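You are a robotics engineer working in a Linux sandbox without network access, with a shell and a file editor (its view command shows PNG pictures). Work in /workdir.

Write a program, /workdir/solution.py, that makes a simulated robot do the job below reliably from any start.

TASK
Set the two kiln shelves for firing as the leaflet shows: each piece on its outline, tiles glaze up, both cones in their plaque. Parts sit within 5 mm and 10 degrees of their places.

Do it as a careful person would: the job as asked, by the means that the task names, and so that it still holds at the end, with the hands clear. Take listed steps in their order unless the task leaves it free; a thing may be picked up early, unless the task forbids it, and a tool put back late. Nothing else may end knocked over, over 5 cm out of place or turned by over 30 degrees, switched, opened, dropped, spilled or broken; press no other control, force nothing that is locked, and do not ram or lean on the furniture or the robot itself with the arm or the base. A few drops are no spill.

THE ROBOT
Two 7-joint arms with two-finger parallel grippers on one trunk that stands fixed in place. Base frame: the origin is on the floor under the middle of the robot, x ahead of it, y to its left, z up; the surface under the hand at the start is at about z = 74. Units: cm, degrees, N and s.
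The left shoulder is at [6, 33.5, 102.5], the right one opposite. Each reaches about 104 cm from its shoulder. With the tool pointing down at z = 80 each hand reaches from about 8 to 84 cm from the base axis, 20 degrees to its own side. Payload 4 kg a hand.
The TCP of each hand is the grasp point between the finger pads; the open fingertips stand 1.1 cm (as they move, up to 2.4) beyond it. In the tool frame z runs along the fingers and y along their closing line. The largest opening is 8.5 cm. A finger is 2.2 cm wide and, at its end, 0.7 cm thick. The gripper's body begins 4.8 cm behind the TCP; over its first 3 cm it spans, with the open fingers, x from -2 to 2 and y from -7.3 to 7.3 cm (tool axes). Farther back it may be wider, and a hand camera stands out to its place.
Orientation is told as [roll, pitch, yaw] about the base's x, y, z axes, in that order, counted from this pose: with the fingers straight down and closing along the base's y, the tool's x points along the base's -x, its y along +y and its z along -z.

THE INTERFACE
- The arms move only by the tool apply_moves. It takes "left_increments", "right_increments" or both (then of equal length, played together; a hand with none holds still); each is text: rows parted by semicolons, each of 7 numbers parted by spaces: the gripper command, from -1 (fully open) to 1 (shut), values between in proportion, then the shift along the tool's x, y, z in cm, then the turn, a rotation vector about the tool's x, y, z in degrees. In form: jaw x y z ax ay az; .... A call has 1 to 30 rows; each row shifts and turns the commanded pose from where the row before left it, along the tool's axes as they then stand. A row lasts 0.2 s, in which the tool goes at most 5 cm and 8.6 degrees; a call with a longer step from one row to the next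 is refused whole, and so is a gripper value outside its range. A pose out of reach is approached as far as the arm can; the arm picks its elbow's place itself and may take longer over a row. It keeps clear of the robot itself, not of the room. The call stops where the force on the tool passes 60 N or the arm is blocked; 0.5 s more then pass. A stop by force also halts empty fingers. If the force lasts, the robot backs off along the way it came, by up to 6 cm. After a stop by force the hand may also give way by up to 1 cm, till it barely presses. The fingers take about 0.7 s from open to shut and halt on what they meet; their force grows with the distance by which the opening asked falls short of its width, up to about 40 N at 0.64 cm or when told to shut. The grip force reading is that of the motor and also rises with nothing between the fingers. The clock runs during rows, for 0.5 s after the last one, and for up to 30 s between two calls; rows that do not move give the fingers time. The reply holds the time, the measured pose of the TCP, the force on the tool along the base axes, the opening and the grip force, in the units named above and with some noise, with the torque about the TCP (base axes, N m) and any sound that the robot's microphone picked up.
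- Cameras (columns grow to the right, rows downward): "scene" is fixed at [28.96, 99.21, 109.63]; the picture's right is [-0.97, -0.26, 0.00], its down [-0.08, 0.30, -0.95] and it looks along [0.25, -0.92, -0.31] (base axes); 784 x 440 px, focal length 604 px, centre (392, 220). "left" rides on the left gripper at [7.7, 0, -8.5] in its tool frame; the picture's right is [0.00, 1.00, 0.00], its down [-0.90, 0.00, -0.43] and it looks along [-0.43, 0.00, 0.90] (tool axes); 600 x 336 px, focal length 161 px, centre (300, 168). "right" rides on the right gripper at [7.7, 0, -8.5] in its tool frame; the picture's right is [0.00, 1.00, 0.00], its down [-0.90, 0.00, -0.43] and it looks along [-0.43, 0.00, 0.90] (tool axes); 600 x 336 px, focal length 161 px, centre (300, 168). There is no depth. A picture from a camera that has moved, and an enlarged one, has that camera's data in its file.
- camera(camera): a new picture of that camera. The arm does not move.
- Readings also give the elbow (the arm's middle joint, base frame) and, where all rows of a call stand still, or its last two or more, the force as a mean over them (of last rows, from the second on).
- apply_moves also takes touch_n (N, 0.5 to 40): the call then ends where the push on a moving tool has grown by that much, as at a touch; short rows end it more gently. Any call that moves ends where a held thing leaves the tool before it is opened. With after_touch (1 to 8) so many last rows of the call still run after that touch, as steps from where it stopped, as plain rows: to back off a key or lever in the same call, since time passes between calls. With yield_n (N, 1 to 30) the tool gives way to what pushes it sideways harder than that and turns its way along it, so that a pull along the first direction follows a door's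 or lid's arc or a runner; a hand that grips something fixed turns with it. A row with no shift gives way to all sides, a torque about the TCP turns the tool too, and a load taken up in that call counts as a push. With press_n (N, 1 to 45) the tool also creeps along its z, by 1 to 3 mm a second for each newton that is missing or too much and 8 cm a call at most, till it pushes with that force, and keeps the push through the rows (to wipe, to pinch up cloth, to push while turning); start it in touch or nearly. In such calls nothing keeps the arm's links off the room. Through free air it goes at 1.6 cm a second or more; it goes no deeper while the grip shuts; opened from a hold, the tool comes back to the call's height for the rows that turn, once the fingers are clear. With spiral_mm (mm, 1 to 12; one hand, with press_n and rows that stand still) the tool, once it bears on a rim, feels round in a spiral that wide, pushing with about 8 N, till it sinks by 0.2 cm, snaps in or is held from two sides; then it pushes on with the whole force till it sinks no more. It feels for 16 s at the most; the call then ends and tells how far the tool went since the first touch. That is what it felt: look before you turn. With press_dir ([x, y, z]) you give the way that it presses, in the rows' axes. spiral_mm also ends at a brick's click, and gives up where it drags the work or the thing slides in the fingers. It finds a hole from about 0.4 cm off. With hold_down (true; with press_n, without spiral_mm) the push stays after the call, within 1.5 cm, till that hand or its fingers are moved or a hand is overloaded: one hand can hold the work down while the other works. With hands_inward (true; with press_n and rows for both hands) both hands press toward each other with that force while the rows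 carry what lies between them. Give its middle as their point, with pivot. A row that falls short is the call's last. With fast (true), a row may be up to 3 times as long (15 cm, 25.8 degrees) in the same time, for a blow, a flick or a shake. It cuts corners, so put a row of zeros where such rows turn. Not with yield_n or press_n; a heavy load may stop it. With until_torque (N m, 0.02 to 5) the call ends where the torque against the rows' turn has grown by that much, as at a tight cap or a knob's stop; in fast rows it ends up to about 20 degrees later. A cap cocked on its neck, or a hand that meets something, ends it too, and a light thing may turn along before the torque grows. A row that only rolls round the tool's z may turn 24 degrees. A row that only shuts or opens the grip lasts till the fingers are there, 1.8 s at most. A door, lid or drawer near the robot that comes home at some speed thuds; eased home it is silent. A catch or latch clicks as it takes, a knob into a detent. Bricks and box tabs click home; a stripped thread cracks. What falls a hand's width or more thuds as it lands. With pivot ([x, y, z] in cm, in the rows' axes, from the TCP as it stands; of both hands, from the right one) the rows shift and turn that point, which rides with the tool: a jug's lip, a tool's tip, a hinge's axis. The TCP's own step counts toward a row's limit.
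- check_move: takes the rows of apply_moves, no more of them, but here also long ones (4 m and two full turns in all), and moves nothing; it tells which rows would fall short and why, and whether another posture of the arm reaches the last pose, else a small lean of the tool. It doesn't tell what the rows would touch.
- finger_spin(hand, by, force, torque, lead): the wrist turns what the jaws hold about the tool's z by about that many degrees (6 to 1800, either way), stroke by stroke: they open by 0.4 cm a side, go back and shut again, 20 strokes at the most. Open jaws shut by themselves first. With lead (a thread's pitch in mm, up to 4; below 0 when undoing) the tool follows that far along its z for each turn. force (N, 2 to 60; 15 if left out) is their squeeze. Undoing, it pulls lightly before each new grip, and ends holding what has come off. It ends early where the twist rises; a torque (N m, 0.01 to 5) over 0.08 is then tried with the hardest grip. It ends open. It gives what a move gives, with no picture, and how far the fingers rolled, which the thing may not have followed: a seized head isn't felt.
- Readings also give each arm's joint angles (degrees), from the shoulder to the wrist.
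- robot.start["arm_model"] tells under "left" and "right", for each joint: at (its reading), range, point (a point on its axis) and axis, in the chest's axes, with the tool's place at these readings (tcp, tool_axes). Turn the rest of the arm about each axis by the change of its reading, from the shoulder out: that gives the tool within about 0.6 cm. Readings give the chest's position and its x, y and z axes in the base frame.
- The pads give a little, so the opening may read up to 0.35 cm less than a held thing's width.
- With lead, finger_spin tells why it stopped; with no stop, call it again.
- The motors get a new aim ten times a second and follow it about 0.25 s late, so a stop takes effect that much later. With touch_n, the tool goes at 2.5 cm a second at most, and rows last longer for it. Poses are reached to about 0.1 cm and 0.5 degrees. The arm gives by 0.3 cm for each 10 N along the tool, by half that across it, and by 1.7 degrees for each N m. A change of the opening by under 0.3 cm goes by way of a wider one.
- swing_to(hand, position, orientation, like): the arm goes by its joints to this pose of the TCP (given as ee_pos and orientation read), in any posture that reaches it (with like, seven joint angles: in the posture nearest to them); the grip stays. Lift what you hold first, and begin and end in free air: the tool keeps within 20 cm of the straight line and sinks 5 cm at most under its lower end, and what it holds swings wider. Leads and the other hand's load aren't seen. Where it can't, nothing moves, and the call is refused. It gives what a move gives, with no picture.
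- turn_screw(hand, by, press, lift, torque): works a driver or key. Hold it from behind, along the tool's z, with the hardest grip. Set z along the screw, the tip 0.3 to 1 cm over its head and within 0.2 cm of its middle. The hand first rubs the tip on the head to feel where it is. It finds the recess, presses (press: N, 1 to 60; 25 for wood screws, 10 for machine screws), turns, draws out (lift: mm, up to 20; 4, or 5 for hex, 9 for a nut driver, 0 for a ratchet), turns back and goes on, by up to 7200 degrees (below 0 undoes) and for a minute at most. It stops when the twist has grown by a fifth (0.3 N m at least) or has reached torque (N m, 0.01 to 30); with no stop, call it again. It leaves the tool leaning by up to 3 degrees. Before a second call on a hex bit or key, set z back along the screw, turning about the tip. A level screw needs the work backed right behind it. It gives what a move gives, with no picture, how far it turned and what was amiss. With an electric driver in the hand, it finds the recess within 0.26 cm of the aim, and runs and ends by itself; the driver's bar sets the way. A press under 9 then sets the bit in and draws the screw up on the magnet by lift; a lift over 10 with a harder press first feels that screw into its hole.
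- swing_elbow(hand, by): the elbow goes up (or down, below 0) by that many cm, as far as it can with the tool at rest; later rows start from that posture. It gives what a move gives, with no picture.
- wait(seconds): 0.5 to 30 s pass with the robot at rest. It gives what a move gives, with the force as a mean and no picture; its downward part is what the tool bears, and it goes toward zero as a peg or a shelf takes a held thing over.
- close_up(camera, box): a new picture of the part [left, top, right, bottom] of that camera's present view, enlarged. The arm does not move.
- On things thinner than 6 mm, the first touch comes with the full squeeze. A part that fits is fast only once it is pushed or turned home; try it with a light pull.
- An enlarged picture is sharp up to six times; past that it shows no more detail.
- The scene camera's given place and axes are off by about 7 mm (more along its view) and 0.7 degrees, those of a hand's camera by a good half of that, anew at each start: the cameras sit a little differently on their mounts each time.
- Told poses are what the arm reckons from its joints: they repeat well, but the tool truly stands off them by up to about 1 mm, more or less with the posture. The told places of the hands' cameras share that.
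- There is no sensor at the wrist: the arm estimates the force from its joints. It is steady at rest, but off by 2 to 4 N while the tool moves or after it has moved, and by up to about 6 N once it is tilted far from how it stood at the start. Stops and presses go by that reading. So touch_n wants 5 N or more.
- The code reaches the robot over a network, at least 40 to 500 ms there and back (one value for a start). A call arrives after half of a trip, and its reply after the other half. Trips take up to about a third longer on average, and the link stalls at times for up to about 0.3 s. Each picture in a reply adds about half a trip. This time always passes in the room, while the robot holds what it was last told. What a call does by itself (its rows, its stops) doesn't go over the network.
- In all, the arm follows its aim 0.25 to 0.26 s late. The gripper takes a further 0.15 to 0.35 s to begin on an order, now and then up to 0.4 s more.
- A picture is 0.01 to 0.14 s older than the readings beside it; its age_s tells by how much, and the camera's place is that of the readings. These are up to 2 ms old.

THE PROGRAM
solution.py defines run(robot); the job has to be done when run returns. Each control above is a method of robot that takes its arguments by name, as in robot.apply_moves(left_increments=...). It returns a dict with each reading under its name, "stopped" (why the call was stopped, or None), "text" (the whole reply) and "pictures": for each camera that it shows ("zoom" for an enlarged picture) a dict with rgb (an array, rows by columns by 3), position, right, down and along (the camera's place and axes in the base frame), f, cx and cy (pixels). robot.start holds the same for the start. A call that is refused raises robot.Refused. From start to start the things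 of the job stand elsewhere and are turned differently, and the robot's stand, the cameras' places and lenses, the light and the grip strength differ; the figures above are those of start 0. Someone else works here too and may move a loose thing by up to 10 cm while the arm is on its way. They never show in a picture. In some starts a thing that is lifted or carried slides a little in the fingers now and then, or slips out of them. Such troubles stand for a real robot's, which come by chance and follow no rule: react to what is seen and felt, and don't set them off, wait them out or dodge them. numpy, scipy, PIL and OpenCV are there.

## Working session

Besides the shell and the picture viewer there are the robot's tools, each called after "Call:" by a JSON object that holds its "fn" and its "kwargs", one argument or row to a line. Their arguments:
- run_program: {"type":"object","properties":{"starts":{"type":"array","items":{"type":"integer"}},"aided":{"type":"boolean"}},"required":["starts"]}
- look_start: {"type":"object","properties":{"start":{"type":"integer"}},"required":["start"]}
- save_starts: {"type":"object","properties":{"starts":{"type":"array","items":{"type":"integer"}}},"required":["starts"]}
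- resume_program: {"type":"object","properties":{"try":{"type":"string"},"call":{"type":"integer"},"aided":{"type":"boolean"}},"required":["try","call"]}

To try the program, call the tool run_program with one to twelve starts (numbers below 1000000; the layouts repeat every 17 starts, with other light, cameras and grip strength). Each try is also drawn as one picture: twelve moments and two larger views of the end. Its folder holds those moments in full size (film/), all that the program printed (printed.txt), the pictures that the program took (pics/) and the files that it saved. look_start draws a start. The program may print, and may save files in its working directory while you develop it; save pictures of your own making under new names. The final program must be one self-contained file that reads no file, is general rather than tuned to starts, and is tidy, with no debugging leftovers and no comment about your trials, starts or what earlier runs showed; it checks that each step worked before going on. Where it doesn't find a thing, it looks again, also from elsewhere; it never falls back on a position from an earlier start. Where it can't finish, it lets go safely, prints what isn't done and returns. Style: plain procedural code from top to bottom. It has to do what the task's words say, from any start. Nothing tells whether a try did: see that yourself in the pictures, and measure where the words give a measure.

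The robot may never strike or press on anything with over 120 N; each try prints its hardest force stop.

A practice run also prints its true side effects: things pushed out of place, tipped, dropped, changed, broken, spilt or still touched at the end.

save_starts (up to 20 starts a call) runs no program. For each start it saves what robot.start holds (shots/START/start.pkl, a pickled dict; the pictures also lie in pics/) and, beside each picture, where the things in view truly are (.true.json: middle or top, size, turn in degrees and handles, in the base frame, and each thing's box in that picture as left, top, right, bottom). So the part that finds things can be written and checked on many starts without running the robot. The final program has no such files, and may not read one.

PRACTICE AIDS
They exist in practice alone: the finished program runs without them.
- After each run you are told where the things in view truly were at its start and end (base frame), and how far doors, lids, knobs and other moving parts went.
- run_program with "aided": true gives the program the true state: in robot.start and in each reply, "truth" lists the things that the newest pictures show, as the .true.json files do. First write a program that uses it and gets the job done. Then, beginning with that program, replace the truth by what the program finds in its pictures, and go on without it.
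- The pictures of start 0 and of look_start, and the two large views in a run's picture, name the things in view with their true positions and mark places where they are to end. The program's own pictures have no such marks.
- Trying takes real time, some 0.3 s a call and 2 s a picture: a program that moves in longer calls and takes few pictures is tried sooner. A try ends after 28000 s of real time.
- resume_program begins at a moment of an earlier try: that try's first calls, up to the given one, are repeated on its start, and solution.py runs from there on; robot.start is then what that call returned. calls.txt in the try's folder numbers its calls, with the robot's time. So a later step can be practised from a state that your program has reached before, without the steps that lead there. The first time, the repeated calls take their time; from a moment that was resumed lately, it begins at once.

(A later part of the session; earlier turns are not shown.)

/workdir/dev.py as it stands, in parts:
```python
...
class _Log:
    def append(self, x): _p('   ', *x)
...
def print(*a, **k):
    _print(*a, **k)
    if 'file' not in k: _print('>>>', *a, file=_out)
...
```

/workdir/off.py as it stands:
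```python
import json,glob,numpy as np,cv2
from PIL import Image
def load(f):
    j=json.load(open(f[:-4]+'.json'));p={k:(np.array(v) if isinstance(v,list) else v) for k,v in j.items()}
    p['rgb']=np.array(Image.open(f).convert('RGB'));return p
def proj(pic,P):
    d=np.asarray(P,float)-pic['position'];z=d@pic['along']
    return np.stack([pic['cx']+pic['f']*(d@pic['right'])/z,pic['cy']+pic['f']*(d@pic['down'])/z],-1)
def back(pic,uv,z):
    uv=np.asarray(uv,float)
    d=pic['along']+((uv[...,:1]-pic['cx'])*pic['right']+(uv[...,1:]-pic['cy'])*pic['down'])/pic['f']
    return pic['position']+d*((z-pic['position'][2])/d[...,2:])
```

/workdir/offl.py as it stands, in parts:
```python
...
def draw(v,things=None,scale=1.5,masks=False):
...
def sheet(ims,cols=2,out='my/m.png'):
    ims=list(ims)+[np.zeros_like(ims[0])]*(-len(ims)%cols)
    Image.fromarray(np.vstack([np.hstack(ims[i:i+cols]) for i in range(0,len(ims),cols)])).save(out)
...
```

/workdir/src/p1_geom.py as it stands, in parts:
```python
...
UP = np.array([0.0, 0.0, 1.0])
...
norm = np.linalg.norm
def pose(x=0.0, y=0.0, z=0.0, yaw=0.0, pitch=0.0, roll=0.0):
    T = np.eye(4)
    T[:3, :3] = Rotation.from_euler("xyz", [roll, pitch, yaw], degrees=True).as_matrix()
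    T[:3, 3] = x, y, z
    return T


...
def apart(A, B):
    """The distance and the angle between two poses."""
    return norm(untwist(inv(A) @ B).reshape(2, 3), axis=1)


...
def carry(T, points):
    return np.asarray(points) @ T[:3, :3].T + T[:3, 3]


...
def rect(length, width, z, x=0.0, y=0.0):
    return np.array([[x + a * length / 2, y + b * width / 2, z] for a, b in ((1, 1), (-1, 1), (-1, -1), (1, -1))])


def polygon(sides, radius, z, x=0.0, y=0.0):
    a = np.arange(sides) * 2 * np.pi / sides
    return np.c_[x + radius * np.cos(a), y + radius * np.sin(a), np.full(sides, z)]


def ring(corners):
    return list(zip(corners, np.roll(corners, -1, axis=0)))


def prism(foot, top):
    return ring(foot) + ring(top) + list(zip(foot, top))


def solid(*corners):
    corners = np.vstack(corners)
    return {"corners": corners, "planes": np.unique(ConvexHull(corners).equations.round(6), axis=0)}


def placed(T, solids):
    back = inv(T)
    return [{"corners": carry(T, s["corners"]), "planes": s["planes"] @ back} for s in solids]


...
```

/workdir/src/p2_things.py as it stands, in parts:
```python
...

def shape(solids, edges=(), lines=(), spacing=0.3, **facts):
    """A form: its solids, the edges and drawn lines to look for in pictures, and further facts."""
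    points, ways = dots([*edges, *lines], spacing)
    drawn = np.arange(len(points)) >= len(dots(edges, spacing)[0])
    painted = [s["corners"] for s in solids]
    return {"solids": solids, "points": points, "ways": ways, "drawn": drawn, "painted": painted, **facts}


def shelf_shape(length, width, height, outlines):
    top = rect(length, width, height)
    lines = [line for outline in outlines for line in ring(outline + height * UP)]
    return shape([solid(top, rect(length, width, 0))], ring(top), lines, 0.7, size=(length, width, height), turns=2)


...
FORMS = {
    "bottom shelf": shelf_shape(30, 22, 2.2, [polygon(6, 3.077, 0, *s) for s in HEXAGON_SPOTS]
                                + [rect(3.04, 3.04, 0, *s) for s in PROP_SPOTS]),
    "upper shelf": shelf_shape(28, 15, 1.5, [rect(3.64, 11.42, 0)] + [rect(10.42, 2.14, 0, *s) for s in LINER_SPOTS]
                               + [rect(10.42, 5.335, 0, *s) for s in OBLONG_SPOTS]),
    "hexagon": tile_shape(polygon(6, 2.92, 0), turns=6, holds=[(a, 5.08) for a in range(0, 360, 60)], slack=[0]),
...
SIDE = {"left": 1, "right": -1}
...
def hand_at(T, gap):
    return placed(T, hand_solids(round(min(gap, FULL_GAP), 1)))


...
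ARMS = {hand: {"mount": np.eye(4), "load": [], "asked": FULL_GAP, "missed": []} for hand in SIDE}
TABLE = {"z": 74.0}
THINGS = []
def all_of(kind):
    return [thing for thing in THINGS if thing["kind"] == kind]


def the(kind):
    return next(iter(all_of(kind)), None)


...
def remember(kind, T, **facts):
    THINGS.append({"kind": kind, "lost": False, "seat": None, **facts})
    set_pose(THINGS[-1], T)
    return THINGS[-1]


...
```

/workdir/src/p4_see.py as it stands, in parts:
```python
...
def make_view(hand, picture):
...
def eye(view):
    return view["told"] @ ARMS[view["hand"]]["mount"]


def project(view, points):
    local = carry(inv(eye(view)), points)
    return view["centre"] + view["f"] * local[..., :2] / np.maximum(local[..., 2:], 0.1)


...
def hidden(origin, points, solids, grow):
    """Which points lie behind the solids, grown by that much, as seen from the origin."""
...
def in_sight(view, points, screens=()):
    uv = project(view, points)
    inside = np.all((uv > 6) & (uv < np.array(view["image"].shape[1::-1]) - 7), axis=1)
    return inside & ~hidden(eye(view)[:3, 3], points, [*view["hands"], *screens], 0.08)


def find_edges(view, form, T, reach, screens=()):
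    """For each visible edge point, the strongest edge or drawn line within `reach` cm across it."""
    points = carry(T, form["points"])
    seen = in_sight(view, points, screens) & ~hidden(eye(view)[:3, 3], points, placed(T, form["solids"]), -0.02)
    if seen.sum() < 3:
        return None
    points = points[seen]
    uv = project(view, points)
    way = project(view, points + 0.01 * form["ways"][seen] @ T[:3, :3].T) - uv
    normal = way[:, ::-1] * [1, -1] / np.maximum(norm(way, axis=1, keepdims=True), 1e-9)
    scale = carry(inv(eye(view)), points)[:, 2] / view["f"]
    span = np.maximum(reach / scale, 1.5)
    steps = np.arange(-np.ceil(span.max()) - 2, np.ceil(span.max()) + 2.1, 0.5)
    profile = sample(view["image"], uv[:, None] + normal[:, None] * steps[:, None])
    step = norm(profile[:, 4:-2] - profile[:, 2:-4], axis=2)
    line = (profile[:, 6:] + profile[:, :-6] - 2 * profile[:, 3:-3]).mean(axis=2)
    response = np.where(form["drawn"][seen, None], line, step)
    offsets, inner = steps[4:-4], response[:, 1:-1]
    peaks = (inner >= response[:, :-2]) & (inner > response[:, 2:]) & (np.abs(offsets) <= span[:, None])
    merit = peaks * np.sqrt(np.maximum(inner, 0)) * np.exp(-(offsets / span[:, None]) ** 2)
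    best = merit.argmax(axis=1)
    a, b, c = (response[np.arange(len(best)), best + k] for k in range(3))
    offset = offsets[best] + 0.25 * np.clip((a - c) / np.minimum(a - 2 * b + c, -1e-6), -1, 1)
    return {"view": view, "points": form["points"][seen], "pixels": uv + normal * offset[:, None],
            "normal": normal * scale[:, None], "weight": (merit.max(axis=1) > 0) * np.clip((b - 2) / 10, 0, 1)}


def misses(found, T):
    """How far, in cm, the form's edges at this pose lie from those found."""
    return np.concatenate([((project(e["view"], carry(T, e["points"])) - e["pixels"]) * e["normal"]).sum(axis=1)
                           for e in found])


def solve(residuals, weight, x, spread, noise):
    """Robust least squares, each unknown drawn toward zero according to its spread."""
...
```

```bash
cd /workdir/runs/012_start0 && grep -E '^(THINGS|mounts|real|>>>)' log.txt | cut -c1-900; grep -E 'seat|in hand' log.txt | cut -c1-120; sed -n '/^mounts/,$p' log.txt | head -40 | cut -c1-220
```

```text
THINGS bottom shelf [ 57.9 -14.5  73.9] 90; upper shelf [49.9 23.  77.4] 112; leaflet [80.   2.5 74. ] 0; cone [44.3 43.3 73.9] -49; hexagon [ 40.4 -23.5  73.9] -2; prop [75.1 -0.5 73.9] 44; prop [ 74.4 -17.1  73.9] 60; prop [70.5  6.9 73.9] 22; plaque [61.8 50.7 73.9] 151; cone [73.4 36.6 73.9] 46; oblong [75.1 46.4 73.9] 94; oblong [71.2 19.  73.9] 131; liner [80.8 36.8 73.9] 88; liner [69.5 30.8 73.9] 165; hexagon [ 75.8 -27.3  73.9] 55; hexagon [ 45.7 -35.7  73.9] 43; hexagon [ 44.  -45.8  73.9] 28; prop [ 68.6 -37.5  73.9] 27; hexagon [ 87.2 -44.4  73.9] 41; hexagon [ 70.7 -46.4  73.9] 58; hexagon [ 69.2 -55.5  73.9] 31; hexagon [ 60.3 -41.4  73.9] -4
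mounts [array([ 0.24,  0.33,  0.02,  0.16, -0.21, -0.05]), array([-0.28, -0.08, -0.32,  0.14, -0.18,  0.08])] {'z': np.float64(73.94776904702957), 'left': array([141.09602, 151.5209 , 158.33969], dtype=float32), 'right': array([110.55408, 119.35827, 123.3342 ], dtype=float32)}
THINGS bottom shelf [ 58.  -14.5  73.9] 90; upper shelf [49.9 23.  77.4] 112; leaflet [80.   2.5 74. ] 0; cone [44.3 43.3 73.9] -49; prop [75.  -0.7 73.9] 42; prop [ 74.4 -17.   73.9] 60; prop [70.5  6.8 73.9] 21; plaque [61.8 50.7 73.9] 151; cone [73.4 36.6 73.9] 46; oblong [75.1 46.4 73.9] 94; oblong [71.2 19.  73.9] 131; liner [80.8 36.8 73.9] 88; liner [69.5 30.8 73.9] 165; prop [ 68.6 -37.5  73.9] 29; hexagon [ 54.4 -14.6  76.1] 91 s0; hexagon [ 61.2 -14.6  76.1] 29 s1; hexagon [57.7 -8.8 76.1] 90 s2; hexagon [ 57.8 -20.4  76.1] 151 s3; hexagon [51.  -8.7 76.1] 31 s4; hexagon [64.4 -8.6 76.1] 91 s5; hexagon [ 51.3 -20.6  76.1] 90 s6; hexagon [ 64.6 -20.1  76.1] 32 s7
>>> hexagon True
THINGS bottom shelf [ 58.  -14.5  73.9] 90; upper shelf [49.9 23.  77.4] 112; leaflet [80.   2.5 74. ] 0; cone [44.3 43.3 73.9] -49; plaque [61.8 50.7 73.9] 151; cone [73.4 36.6 73.9] 46; oblong [75.1 46.4 73.9] 94; oblong [71.1 19.  73.9] 131; liner [80.8 36.8 73.9] 88; liner [69.5 30.8 73.9] 165; hexagon [ 54.4 -14.6  76.1] 91 s0; hexagon [ 61.2 -14.6  76.1] 29 s1; hexagon [57.7 -8.8 76.1] 90 s2; hexagon [ 57.8 -20.4  76.1] 151 s3; hexagon [51.  -8.7 76.1] 31 s4; hexagon [64.4 -8.6 76.1] 91 s5; hexagon [ 51.3 -20.6  76.1] 90 s6; hexagon [ 64.6 -20.1  76.1] 32 s7; prop [52.3 -2.8 76.1] 3 s0; prop [63.4 -2.6 76.1] 93 s1; prop [ 52.5 -26.4  76.1] 2 s2; prop [ 63.6 -26.3  76.1] 3 s3
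>>> prop True
THINGS bottom shelf [ 58.  -14.5  73.9] 90; upper shelf [49.9 23.  77.4] 112; leaflet [80.   2.5 74. ] 0; cone [44.3 43.3 73.9] -49; plaque [61.8 50.7 73.9] 151; cone [73.4 36.6 73.9] 46; oblong [75.1 46.4 73.9] 94; oblong [71.1 19.  73.9] 131; liner [80.8 36.8 73.9] 88; liner [69.5 30.8 73.9] 165; hexagon [ 54.4 -14.6  76.1] 91 s0; hexagon [ 61.2 -14.6  76.1] 29 s1; hexagon [57.7 -8.8 76.1] 90 s2; hexagon [ 57.8 -20.4  76.1] 151 s3; hexagon [51.  -8.7 76.1] 31 s4; hexagon [64.4 -8.6 76.1] 91 s5; hexagon [ 51.3 -20.6  76.1] 90 s6; hexagon [ 64.6 -20.1  76.1] 32 s7; prop [52.3 -2.8 76.1] 3 s0; prop [63.4 -2.6 76.1] 93 s1; prop [ 52.5 -26.4  76.1] 2 s2; prop [ 63.6 -26.3  76.1] 3 s3
real 345.70979285240173 cpu 10.951047443
    in hand hexagon [ 0.11  0.03 -0.   -0.41 -1.89 -0.16] 0.97
    seat hexagon 0 [0.15 0.53]
    in hand hexagon [ 0.18  0.04 -0.01 -0.72 -1.93  0.15] 0.97
    seat hexagon 1 [0.14 0.69]
    in hand hexagon [ 0.11 -0.02 -0.01  1.19 -1.52  0.15] 0.82
    seat hexagon 2 [0.16 0.48]
    in hand hexagon [ 0.01  0.04 -0.03 -0.86 -2.47 -0.28] 1.0
    seat hexagon 3 [0.17 0.68]
    in hand hexagon [ 0.12  0.01 -0.02  0.08 -2.22  0.05] 0.97
    seat hexagon 4 [0.25 0.61]
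    in hand hexagon [ 0.18  0.01 -0.01 -0.33 -1.75  0.53] 0.97
    seat hexagon 4 [0.18 1.12]
    in hand hexagon [ 0.12  0.02  0.01  0.5  -0.01  0.5 ] 1.0
    seat hexagon 5 [0.21 0.56]
    in hand hexagon [ 0.16 -0.11 -0.03 -2.28  2.41 -0.66] 0.91
    seat hexagon 6 [0.17 0.35]
    in hand hexagon [ 0.39  0.03 -0.14  0.18 -5.98  0.17] 0.97
    in hand hexagon [ 1.300e-01 -3.000e-02 -7.000e-02 -1.000e-02 -1.045e+01  2.800e-01] 0.97
    in hand hexagon [-0.29  0.07  0.25  0.73 13.68 -0.75] 0.78
    in hand hexagon [ 1.30e-01 -1.00e-02 -4.00e-02  6.00e-02 -1.03e+01  4.00e-02] 0.84
    seat hexagon 7 [0.27 1.46]
    in hand hexagon [ 0.15 -0.05 -0.03  1.88 -2.57  0.45] 0.79
    seat hexagon 7 [0.19 1.63]
    in hand prop [-0.01  0.02  0.18  0.32  0.64  0.75] 0.99
    seat prop 0 [0.06 3.34]
    in hand prop [0.04 0.01 0.17 0.49 0.64 0.67] 0.95
    seat prop 1 [0.06 2.87]
    in hand prop [-0.15 -0.14  0.08  0.2  -0.41 -0.79] 0.89
    seat prop 2 [0.26 2.64]
    in hand prop [-0.06  0.01  0.22  0.21  0.7   0.54] 0.99
    seat prop 2 [0.04 1.63]
    in hand prop [0.01 0.   0.15 0.58 0.61 0.9 ] 0.92
    seat prop 3 [0.05 3.3 ]
mounts [array([ 0.24,  0.33,  0.02,  0.16, -0.21, -0.05]), array([-0.28, -0.08, -0.32,  0.14, -0.18,  0.08])] {'z': np.float64(73.94776904702957), 'left': array([141.09602, 151.5209 , 158.33969], dtype=float32), 'right':
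  plan 0.15s hexagon 8 ('right', [45.7, -35.7, 73.9], [0.0, 0.0, 2.3, -60.0, -0.0, 0.0], 1.4, [54.6, -14.5, 76.1], np.float64(3.7), [])
36 apply_moves  68.3 left n15 [34.1, 58.05, 97.86] [-0.1, 0.0, 179.9] gap 8.53 F[1.2, 0.6, 0.5] j[-74, 18, -42, 103, 14, 64, 28]  
37 apply_moves  71.9 right n11 [45.67, -35.69, 82.68] [-0.1, 0.0, 163.1] gap 6.52 F[1.8, -0.2, 0.4] j[-16, 31, -16, 113, 14, 37, -26]  
38 camera right   
    measure hexagon [ 45.7  -35.74  73.95] [0.06 0.17 1.  ]
    measure hexagon [ 43.94 -45.8   73.95] [0.05 0.23 1.  ]
    hexagon [ 26.9 -69.3  73.9] [0.   0.   0.03 0.21]
    hexagon [ 29.4 -66.8  73.9] [1.   0.69 0.25 0.27]
    hexagon [ 19.9 -62.1  73.9] [1.   0.99 0.26 0.44]
    measure hexagon [ 45.7  -35.74  73.95] [0.   0.05 1.  ]
  plan 0.05s hexagon 1 ('right', [45.7, -35.7, 73.9], [0.0, 0.0, 2.3, -60.0, -0.0, 0.0], 1.4, [54.6, -14.5, 76.1], np.float64(1.2), [])
39 apply_moves  76.1 right n6 [45.77, -35.69, 76.24] [-0.1, 0.0, 163.1] gap 6.52 F[0.9, -0.2, 0.2] j[-13, 39, -12, 115, 17, 27, -29]  
40 apply_moves  77.9 right n3 [45.77, -35.7, 76.27] [-0.1, 0.0, 163.1] gap 5.08 F[0.7, -0.4, 0.3] j[-13, 39, -12, 115, 17, 27, -29]  
41 apply_moves  80.7 right n11 [54.61, -14.58, 80.51] [0.0, 0.0, -149.5] gap 5.08 F[0.7, -1.2, -0.5] j[5, 47, -26, 89, 25, 50, -10]  
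42 camera right   
    in hand hexagon [ 0.11  0.03 -0.   -0.41 -1.89 -0.16] 0.97
    measure bottom shelf [ 57.92 -14.52  73.95] [0.01 0.01 1.  ]
43 apply_moves  82.9 right n5 [54.48, -14.69, 78.58] [-0.3, 1.9, -149.5] gap 5.08 F[2.1, 0.0, 0.8] j[5, 48, -25, 92, 26, 44, -11]  
44 apply_moves  84.3 right n3 [54.47, -14.68, 78.46] [-0.3, 1.8, -149.5] gap 5.68 F[2.1, 0.8, -0.2] j[5, 48, -25, 92, 26, 44, -11]  
45 apply_moves  85.5 right n3 [54.39, -14.68, 85.01] [-0.3, 1.9, -149.5] gap 5.68 F[2.2, -0.6, 0.3] j[4, 42, -28, 89, 22, 53, -8]  
46 camera right   
    measure hexagon [ 75.83 -27.34  73.95] [0.07 0.01 0.89]
    measure hexagon [ 54.45 -14.58  76.15] [0.14 0.59 0.59]
    measure hexagon [ 54.45 -14.58  76.15] [0.   0.07 0.61]
    measure bottom shelf [ 57.94 -14.54  73.95] [0.02 0.01 1.  ]
    seat hexagon 0 [0.15 0.53]
  plan 0.12s hexagon 7 ('right', [60.3, -41.4, 73.9], [0.0, 0.0, 2.3, 0.0, -0.0, 0.0], 1.4, [61.3, -14.5, 76.1], np.float64(3.9), [])
47 apply_moves  88.9 right n10 [60.23, -41.44, 82.72] [0.0, 0.0, 175.8] gap 6.48 F[1.2, -0.2, 0.0] j[-20, 47, -20, 81, 17, 55, -8]  
48 camera right   
    measure prop [ 68.61 -37.54  73.95] [0.05 1.71 0.9 ]
    measure hexagon [ 70.75 -46.39  73.95] [0.04 0.31 1.  ]
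    measure hexagon [ 69.19 -55.6   73.95] [0.06 0.29 0.96]
    measure hexagon [ 60.26 -41.44  73.95] [0.03 0.66 1.  ]
    measure hexagon [ 60.25 -41.44  73.95] [0.   0.07 1.  ]
  plan 0.05s hexagon 1 ('right', [60.3, -41.4, 73.9], [0.0, 0.0, 2.3, 0.0, -0.0, 0.0], 1.4, [61.3, -14.5, 76.1], np.float64(1.4), [])
49 apply_moves  93.0 right n6 [60.21, -41.44, 76.21] [0.0, 0.0, 176.3] gap 6.48 F[0.6, -0.8, -0.6] j[-19, 52, -18, 84, 19, 47, -9]  
50 apply_moves  94.8 right n3 [60.22, -41.45, 76.25] [0.0, 0.1, 176.3] gap 5.08 F[-0.1, -1.7, 1.0] j[-19, 52, -18, 84, 19, 47, -9]  
51 apply_moves  97.4 right n10 [61.22, -14.51, 80.5] [-0.2, 0.1, -149.6] gap 5.08 F[1.5, 0.2, -0.4] j[6, 53, -26, 74, 24, 58, -4]  
52 camera right   
```

View /workdir/runs/012_start0/film.png

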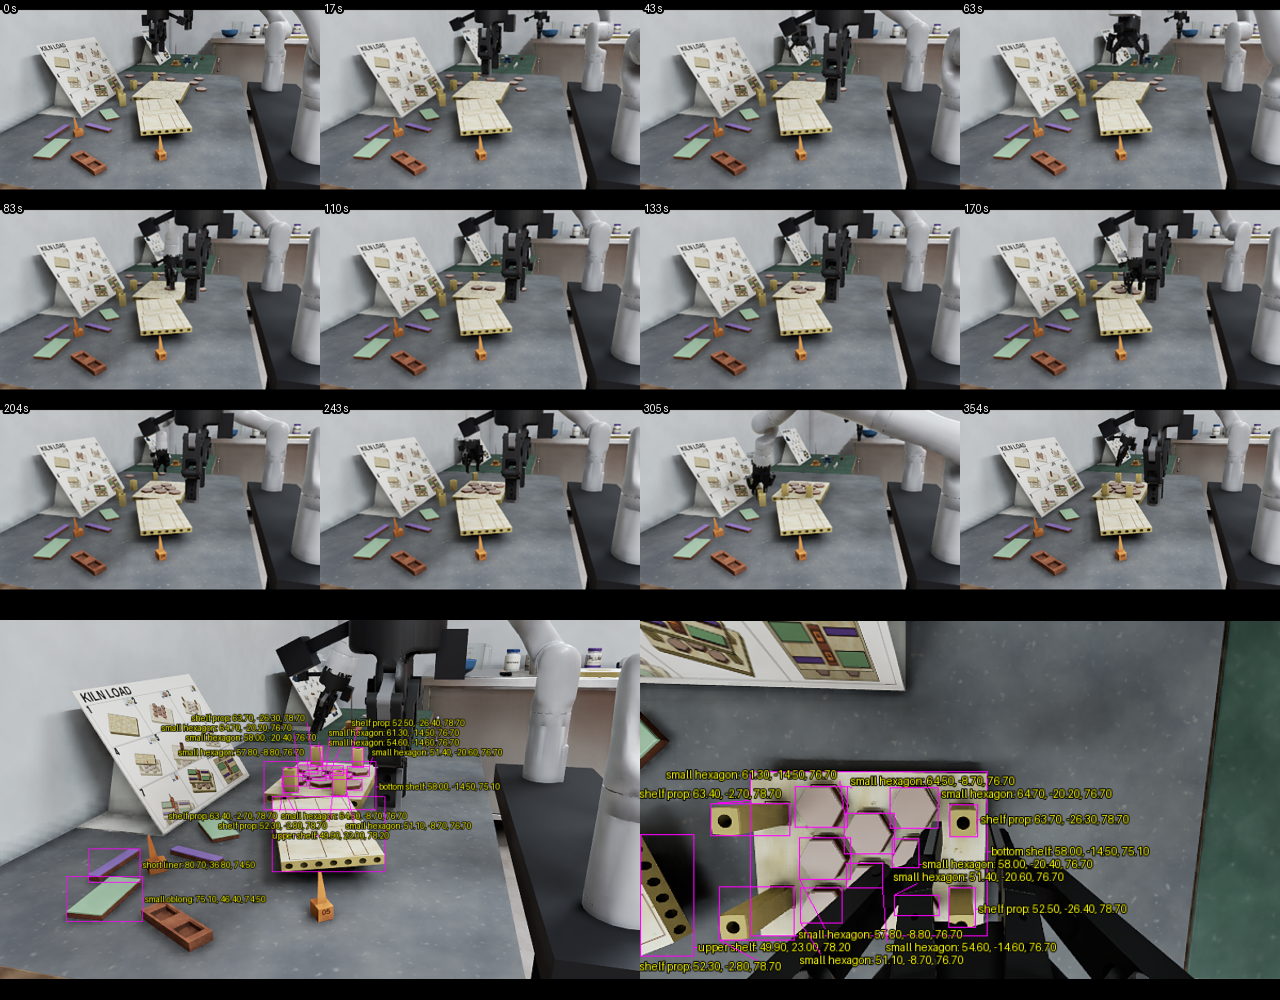

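```bash
cd /workdir && cat >> offl.py <<'EOF'
def state(d,n):
    s=pickle.load(open(f'{d}/st{n:03d}.pkl','rb'));THINGS.clear();TABLE.update(s['TABLE'])
    for h in SIDE: ARMS[h].update(s['ARMS'][h])
    for t in s['THINGS']: remember(t.pop('kind'),t.pop('T'),**t)
    f=glob.glob(f'{d}/pics/{n:03d}_*.png')[0];p=load(f);v=make_view(s['hand'],p);v['rgb']=p['rgb'];return v
def crop(v,things,P,w=150,size=600,masks=False):
    k=size/w;im=draw(v,things,k,masks);u,r=(project(v,np.array(P))*k).astype(int)
    im=np.pad(im,((size,size),(size,size),(0,0)));h=size//2
    return im[r+size-h:r+size+h,u+size-h:u+size+h]
EOF
grep -E 'camera|in hand|seat' runs/012_start0/log.txt | grep -B1 -E 'in hand|seat' | cut -c1-40 | tr '\n' ' ' | cut -c1-3000; ls runs/012_start0/pics | sed -n 30,40p
```

```text
42 camera right        in hand hexagon [ 0.11  0.03 -0.   - 46 camera right        seat hexagon 0 [0.15 0.53] -- 52 camera right        in hand hexagon [ 0.18  0.04 -0.01 - 56 camera right        seat hexagon 1 [0.14 0.69] -- 62 camera right        in hand hexagon [ 0.11 -0.02 -0.01   66 camera right        seat hexagon 2 [0.16 0.48] -- 73 camera right        in hand hexagon [ 0.01  0.04 -0.03 - 77 camera right        seat hexagon 3 [0.17 0.68] -- 83 camera right        in hand hexagon [ 0.12  0.01 -0.02   87 camera right        seat hexagon 4 [0.25 0.61] -- 93 camera right        in hand hexagon [ 0.18  0.01 -0.01 - 97 camera right        seat hexagon 4 [0.18 1.12] -- 103 camera right        in hand hexagon [ 0.12  0.02  0.01   107 camera right        seat hexagon 5 [0.21 0.56] -- 113 camera right        in hand hexagon [ 0.16 -0.11 -0.03 - 117 camera right        seat hexagon 6 [0.17 0.35] -- 123 camera right        in hand hexagon [ 0.39  0.03 -0.14   125 camera right        in hand hexagon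 [ 1.300e-01 -3.000e- 127 camera right        in hand hexagon [-0.29  0.07  0.25   129 camera right        in hand hexagon [ 1.30e-01 -1.00e-02 134 camera right        seat hexagon 7 [0.27 1.46] -- 141 camera right        in hand hexagon [ 0.15 -0.05 -0.03   145 camera right        seat hexagon 7 [0.19 1.63] -- 151 camera right        in hand prop [-0.01  0.02  0.18  0.3 155 camera right        seat prop 0 [0.06 3.34] -- 161 camera right        in hand prop [0.04 0.01 0.17 0.49 0. 165 camera right        seat prop 1 [0.06 2.87] -- 172 camera left        in hand prop [-0.15 -0.14  0.08  0.2 176 camera left        seat prop 2 [0.26 2.64] -- 183 camera right        in hand prop [-0.06  0.01  0.22  0.2 187 camera right        seat prop 2 [0.04 1.63] -- 193 camera right        in hand prop [0.01 0.   0.15 0.58 0. 197 camera right        seat prop 3 [0.05 3.3 ] 
033_zoom.png
037_zoom.json
037_zoom.png
040_zoom.json
040_zoom.png
042_zoom.json
042_zoom.png
045_zoom.json
045_zoom.png
049_right.json
049_right.png
```

```bash
cd /workdir && python3 - <<'EOF'
s=open('offl.py').read()
s=s.replace("f=glob.glob(f'{d}/pics/{n:03d}_*.png')[0];","f=[q for q in sorted(glob.glob(f'{d}/pics/*.png')) if '/000_' not in q][sorted(glob.glob(f'{d}/st*.pkl')).index(f'{d}/st{n:03d}.pkl')];")
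open('offl.py','w').write(s)
EOF
head -12 runs/012_start0/calls.txt | cut -c1-150
cat > t4.py <<'EOF'
from offl import *
d='runs/012_start0';ims=[]
for n,kind in ((42,'hexagon'),(62,'hexagon'),(125,'hexagon'),(151,'prop')):
    v=state(d,n);arm=ARMS[v['hand']]
    c=arm['load'][0]['corners'];f=FORMS[kind]['solids'][0]['corners']
    R=Rotation.align_vectors(c-c.mean(0),f-f.mean(0))[0].as_matrix();Gi=np.eye(4);Gi[:3,:3]=R;Gi[:3,3]=c.mean(0)-R@f.mean(0)
    T=arm['at']@Gi
    ims.append(crop(v,[dict(kind=kind,T=T),the('bottom shelf')],T[:3,3]+UP,130))
for n in (46,117,134,155,165):
    v=state(d,n);t=THINGS[-1]
    ims.append(crop(v,[t],t['T'][:3,3]+UP,110))
sheet(ims,3)
EOF
python3 t4.py
```

```text
1 6.4 s apply_moves
2 11.8 s apply_moves
3 11.9 s camera
4 13.4 s apply_moves
5 13.5 s camera
6 15.6 s apply_moves
7 15.7 s camera
8 17.3 s apply_moves
9 17.4 s camera
10 19.8 s apply_moves
11 22.4 s apply_moves
12 22.5 s camera
```

View /workdir/my/m.png

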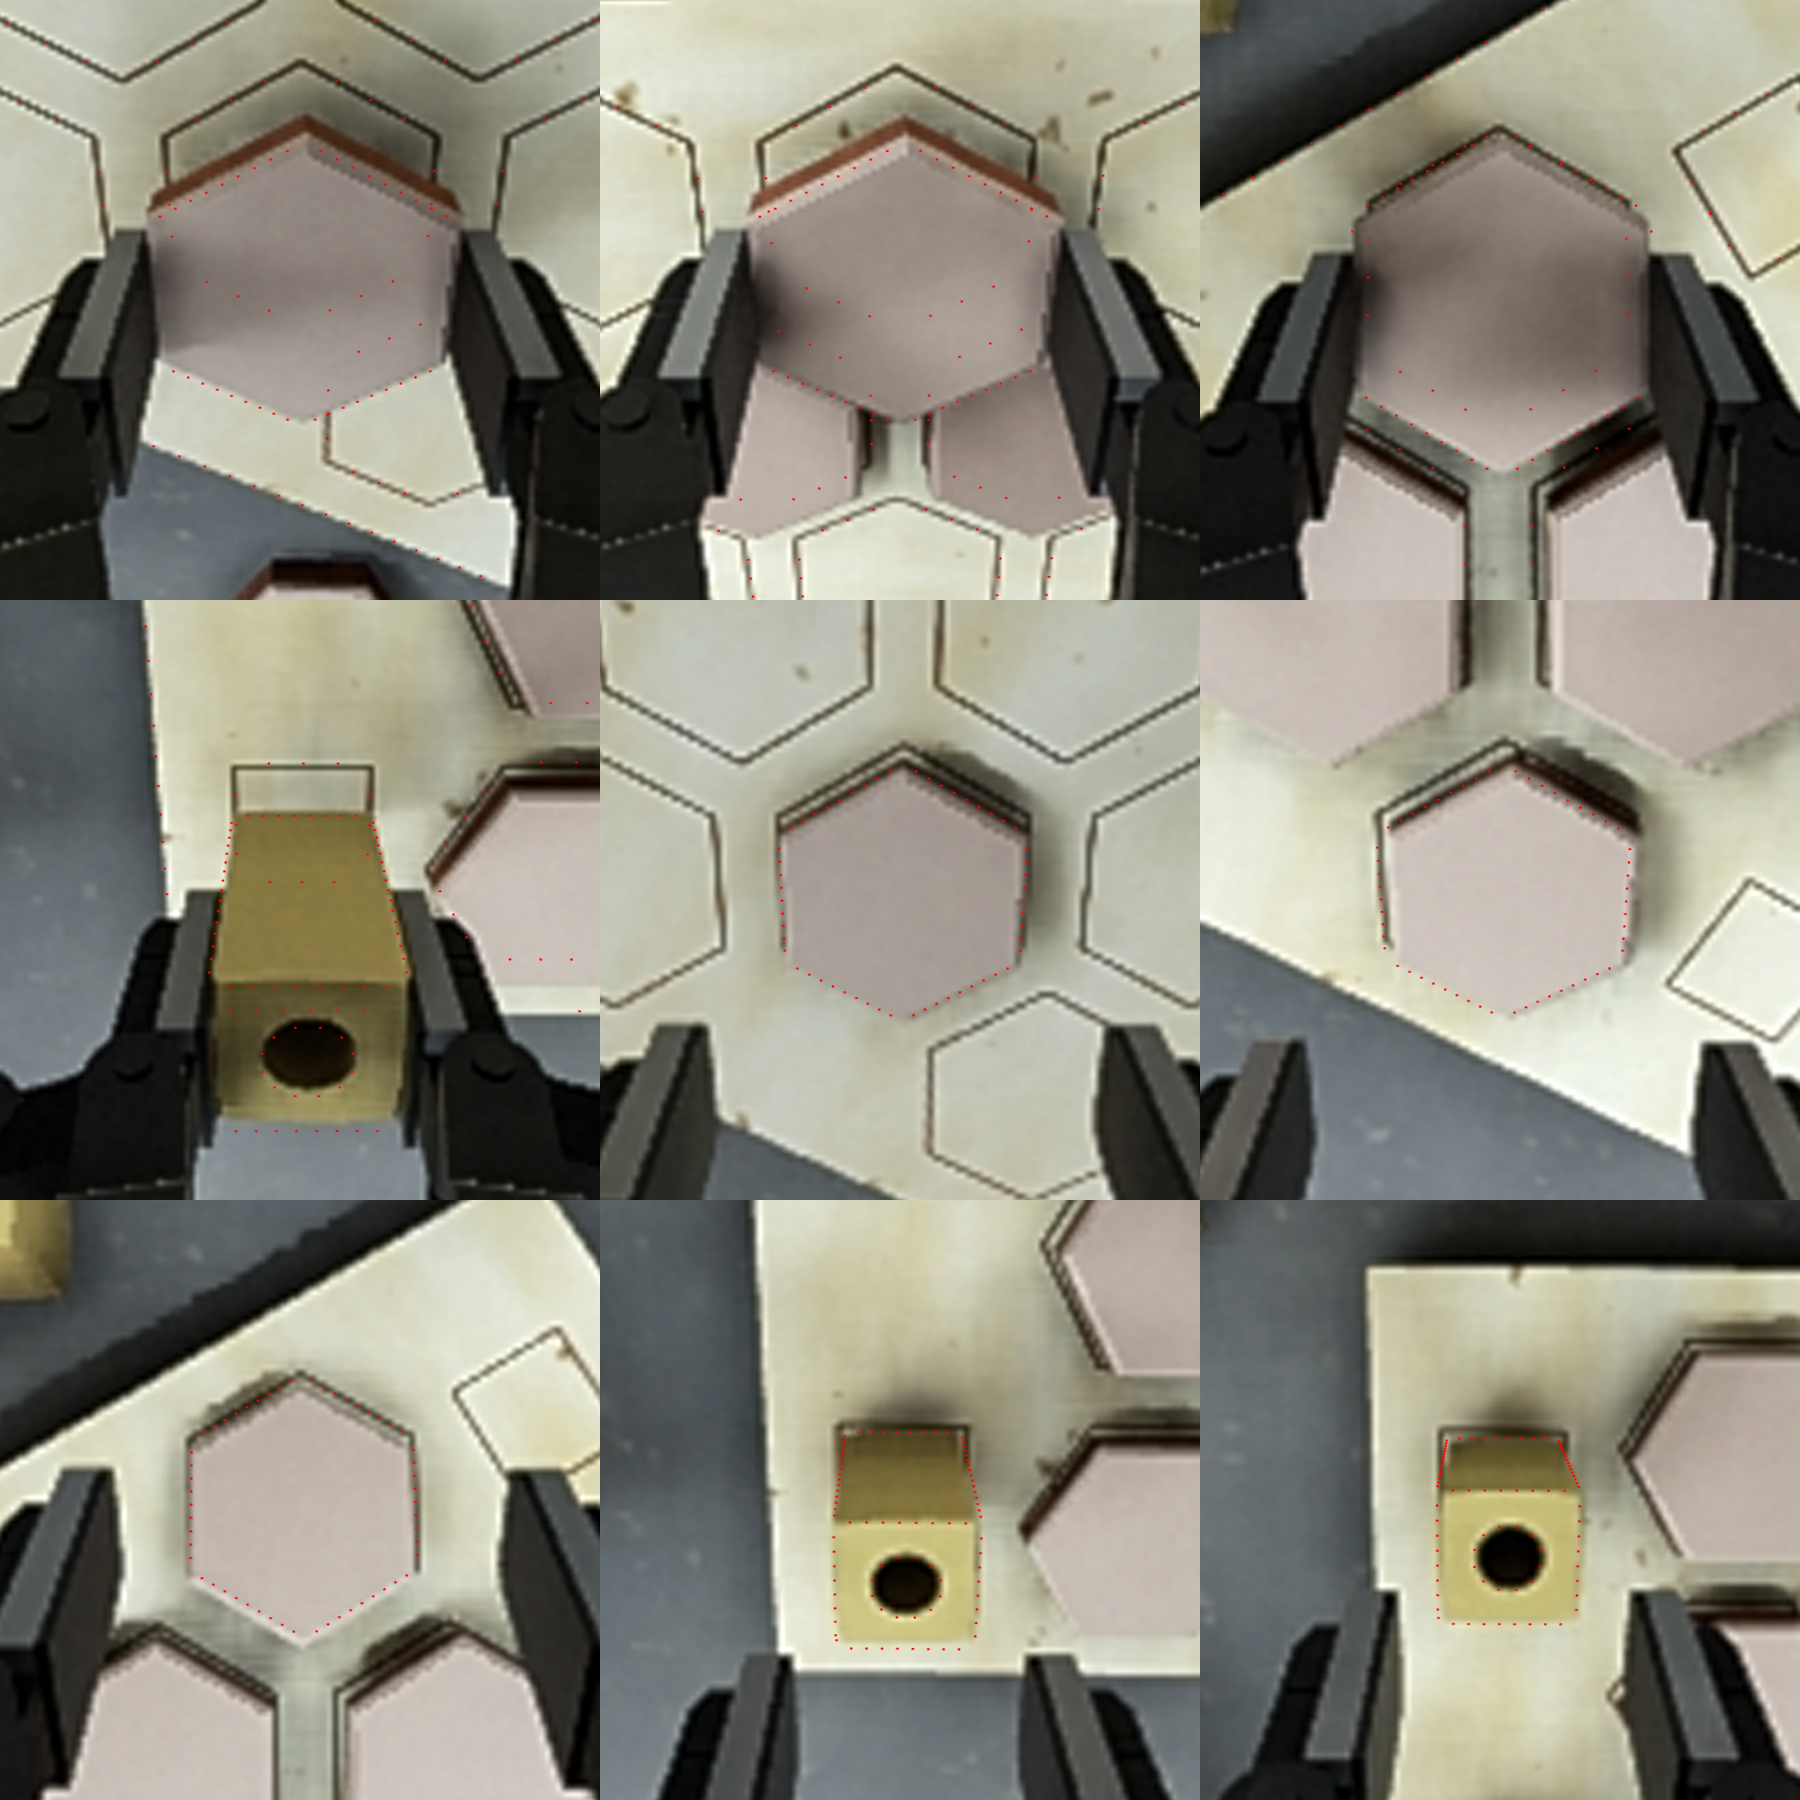

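```bash
cd /workdir && python3 - <<'EOF'
s=open('src/p2_things.py').read()
a=s.index("def shape(");b=s.index("def shelf_shape")
s=s[:a]+'''def shape(solids, edges=(), lines=(), bevels=(), spacing=0.3, **facts):
    """A form: its solids and what to look for in pictures: edges, drawn lines, and bevels that show only in outline."""
    points, ways = dots([*edges, *lines, *bevels], spacing)
    sort = np.repeat(["edge", "line", "bevel"], [len(dots(group, spacing)[0]) for group in (edges, lines, bevels)])
    painted = [s["corners"] for s in solids]
    return {"solids": solids, "points": points, "ways": ways, "sort": sort, "painted": painted, **facts}


'''+s[b:]
s=s.replace("ring(top), lines, 0.7,","ring(top), lines, spacing=0.7,")
open('src/p2_things.py','w').write(s)
s=open('src/p4_see.py').read()
s=s.replace('''    points = carry(T, form["points"])
    seen = in_sight(view, points, screens) & ~hidden(eye(view)[:3, 3], points, placed(T, form["solids"]), -0.02)
''','''    points, origin = carry(T, form["points"]), eye(view)[:3, 3]
    tested = np.where(form["sort"][:, None] == "bevel", 2 * points - origin, points)
    seen = in_sight(view, points, screens) & ~hidden(origin, tested, placed(T, form["solids"]), -0.01)
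''').replace('form["drawn"][seen, None]','form["sort"][seen, None] == "line"')
s=s.replace('''"points": form["points"][seen],''','''"points": form["points"][seen], "seen": seen,''')
open('src/p4_see.py','w').write(s)
EOF
cat >> offl.py <<'EOF'
def load_pose(arm,kind):
    c=arm['load'][0]['corners'];f=FORMS[kind]['solids'][0]['corners'];k=min(len(c),len(f));c=c[:k];f=f[:k]
    R=Rotation.align_vectors(c-c.mean(0),f-f.mean(0))[0].as_matrix();Gi=np.eye(4);Gi[:3,:3]=R;Gi[:3,3]=c.mean(0)-R@f.mean(0)
    return arm['at']@Gi
def dots8(segments,spacing):
    P=[a+(b-a)*(k+1)/9 for a,b in segments for k in range(8)];W=[(b-a)/norm(b-a) for a,b in segments for k in range(8)]
    return np.array(P).reshape(-1,3),np.array(W).reshape(-1,3)
def pfit(items,fn,p0,sp,reaches=(.25,.2,.12,.1,.08),ps=(.2,.2,.03,3)):
    """items: (view,T,screens); every view gets its own small offset"""
    global dots
    old=dots;dots=dots8
    p0=np.array(p0,float);n=len(p0);x=np.zeros(n+4*len(items))
    P=lambda y,i:items[i][1]@pose(*y[n+4*i:n+4*i+4])
    for reach in reaches:
        f=fn(*(p0+x[:n]));found=[find_edges(it[0],f,P(x,i),reach,it[2]) for i,it in enumerate(items)]
        w=np.concatenate([e['weight'] for e in found if e])
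        def res(y):
            f=fn(*(p0+y[:n]));return np.concatenate([misses([{**e,'points':f['points'][e['seen']]}],P(y,i)) for i,e in enumerate(found) if e])
        x=solve(res,w,x,list(sp)+list(ps)*len(items),reach/2)
    r=res(x);print(fn.__name__,(p0+x[:n]).round(3),'med',np.median(abs(r[w>.5])).round(3),'\n',x[n:].reshape(-1,4).round(2).tolist())
    dots=old
EOF
cat > t5.py <<'EOF'
from offl import *
d='runs/012_start0'
def hexa(R,z,R2,z2,R0):
    f,g,t=polygon(6,R0,0),polygon(6,R,z),polygon(6,R2,z2)
    return shape([solid(f,g,t)],ring(f)+ring(g),bevels=ring(t))
def prop(s,z,r,s0):
    a,b=rect(s0,s0,0),rect(s,s,z);return shape([solid(a,b)],prism(a,b)+ring(polygon(12,r,z)))
H=[];P=[]
for n in (42,52,73,83,103,113):
    v=state(d,n);H.append((v,load_pose(ARMS['right'],'hexagon'),[]))
for n in (38,48,58,79,99):
    v=state(d,n);t=min(all_of('hexagon'),key=lambda t:apart(t['T'],ARMS['right']['at'])[0]);H.append((v,t['T'],[]))
pfit(H,hexa,[2.93,.68,2.75,1.0,2.93],[.2,.2,.2,0.02,.2])
for n in (151,161,183,193):
    v=state(d,n);P.append((v,load_pose(ARMS['right'],'prop'),[]))
for n in (147,157,155,165,187,197):
    v=state(d,n);t=min(all_of('prop'),key=lambda t:apart(t['T'],ARMS['right']['at'])[0]);P.append((v,t['T'],[]))
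pfit(P,prop,[2.69,5.08,.69,2.69],[.2,.2,.2,.2])
EOF
python3 t5.py; grep -E 'gap 2\.[0-9]' runs/012_start0/log.txt | head -3 | cut -c1-150; python3 - <<'EOF'
from PIL import Image
import glob
fs=sorted(glob.glob('/workdir/runs/012_start0/film/*'));print(fs)
EOF
```

```text
hexa [2.945 0.694 2.752 1.005 2.778] med 0.014 
 [[0.02, -0.06, 0.01, -0.05], [0.12, 0.0, 0.0, -0.5], [0.02, 0.03, 0.0, 0.17], [0.03, -0.05, 0.01, -0.14], [0.0, -0.06, 0.0, 0.02], [0.08, -0.13, -0.01, -0.04], [-0.03, 0.02, 0.0, -0.14], [-0.11, -0.03, -0.0, 0.4], [-0.05, -0.05, -0.0, 0.03], [-0.0, 0.08, -0.01, 0.11], [0.09, 0.09, -0.0, 0.3]]
prop [2.683 5.045 0.661 2.698] med 0.016 
 [[0.11, -0.03, -0.0, -0.38], [-0.03, -0.13, 0.01, -0.08], [0.09, -0.01, -0.0, 0.07], [0.08, -0.02, 0.01, 0.01], [-0.02, 0.01, -0.0, -0.76], [0.04, -0.01, 0.0, 0.32], [0.05, 0.01, -0.0, 1.4], [-0.05, 0.0, -0.0, 0.66], [0.0, 0.03, -0.0, 0.72], [-0.1, -0.09, -0.0, 0.67]]
149 apply_moves  265.9 right n3 [68.56, -37.59, 78.34] [0.3, -0.1, -152.1] gap 2.81 F[1.2, 0.5, 0.6] j[-15, 60, -26, 62, 25, 63, 17]  
150 apply_moves  269.1 right n13 [52.28, -2.79, 82.62] [-0.1, 0.0, -179.2] gap 2.81 F[1.1, 0.3, -1.7] j[22, 47, -19, 80, 17, 55, -45]  
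152 apply_moves  271.3 right n5 [52.26, -2.75, 80.73] [0.1, -0.8, -178.7] gap 2.81 F[1.3, 0.7, -0.8] j[22, 49, -19, 80, 17, 54, -44]  
['/workdir/runs/012_start0/film/00_0s.png', '/workdir/runs/012_start0/film/01_17s.png', '/workdir/runs/012_start0/film/02_43s.png', '/workdir/runs/012_start0/film/03_63s.png', '/workdir/runs/012_start0/film/04_83s.png', '/workdir/runs/012_start0/film/05_110s.png', '/workdir/runs/012_start0/film/06_133s.png', '/workdir/runs/012_start0/film/07_170s.png', '/workdir/runs/012_start0/film/08_204s.png', '/workdir/runs/012_start0/film/09_243s.png', '/workdir/runs/012_start0/film/10_305s.png', '/workdir/runs/012_start0/film/11_354s.png']
```

```bash
cd /workdir && cat > t6.py <<'EOF'
from offl import *
d='runs/012_start0';state(d,197)
p=load(d+'/pics/000_scene.png')
im=np.array(Image.open(d+'/film/11_354s.png').convert('RGB'));print(im.shape)
k=im.shape[1]/784
from off import proj
im=cv2.resize(im,None,fx=3/k,fy=3/k,interpolation=cv2.INTER_CUBIC)
for h in SIDE:
    for s in hand_at(ARMS[h]['at'],ARMS[h]['gap'])[-2:]:
        cv2.polylines(im,[cv2.convexHull((proj(p,s['corners'])*3).astype(np.int32))],True,(255,0,0),1)
Image.fromarray(im[0:750,800:2000]).save('my/m.png')
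EOF
python3 t6.py
```

```text
(400, 640, 3)
```

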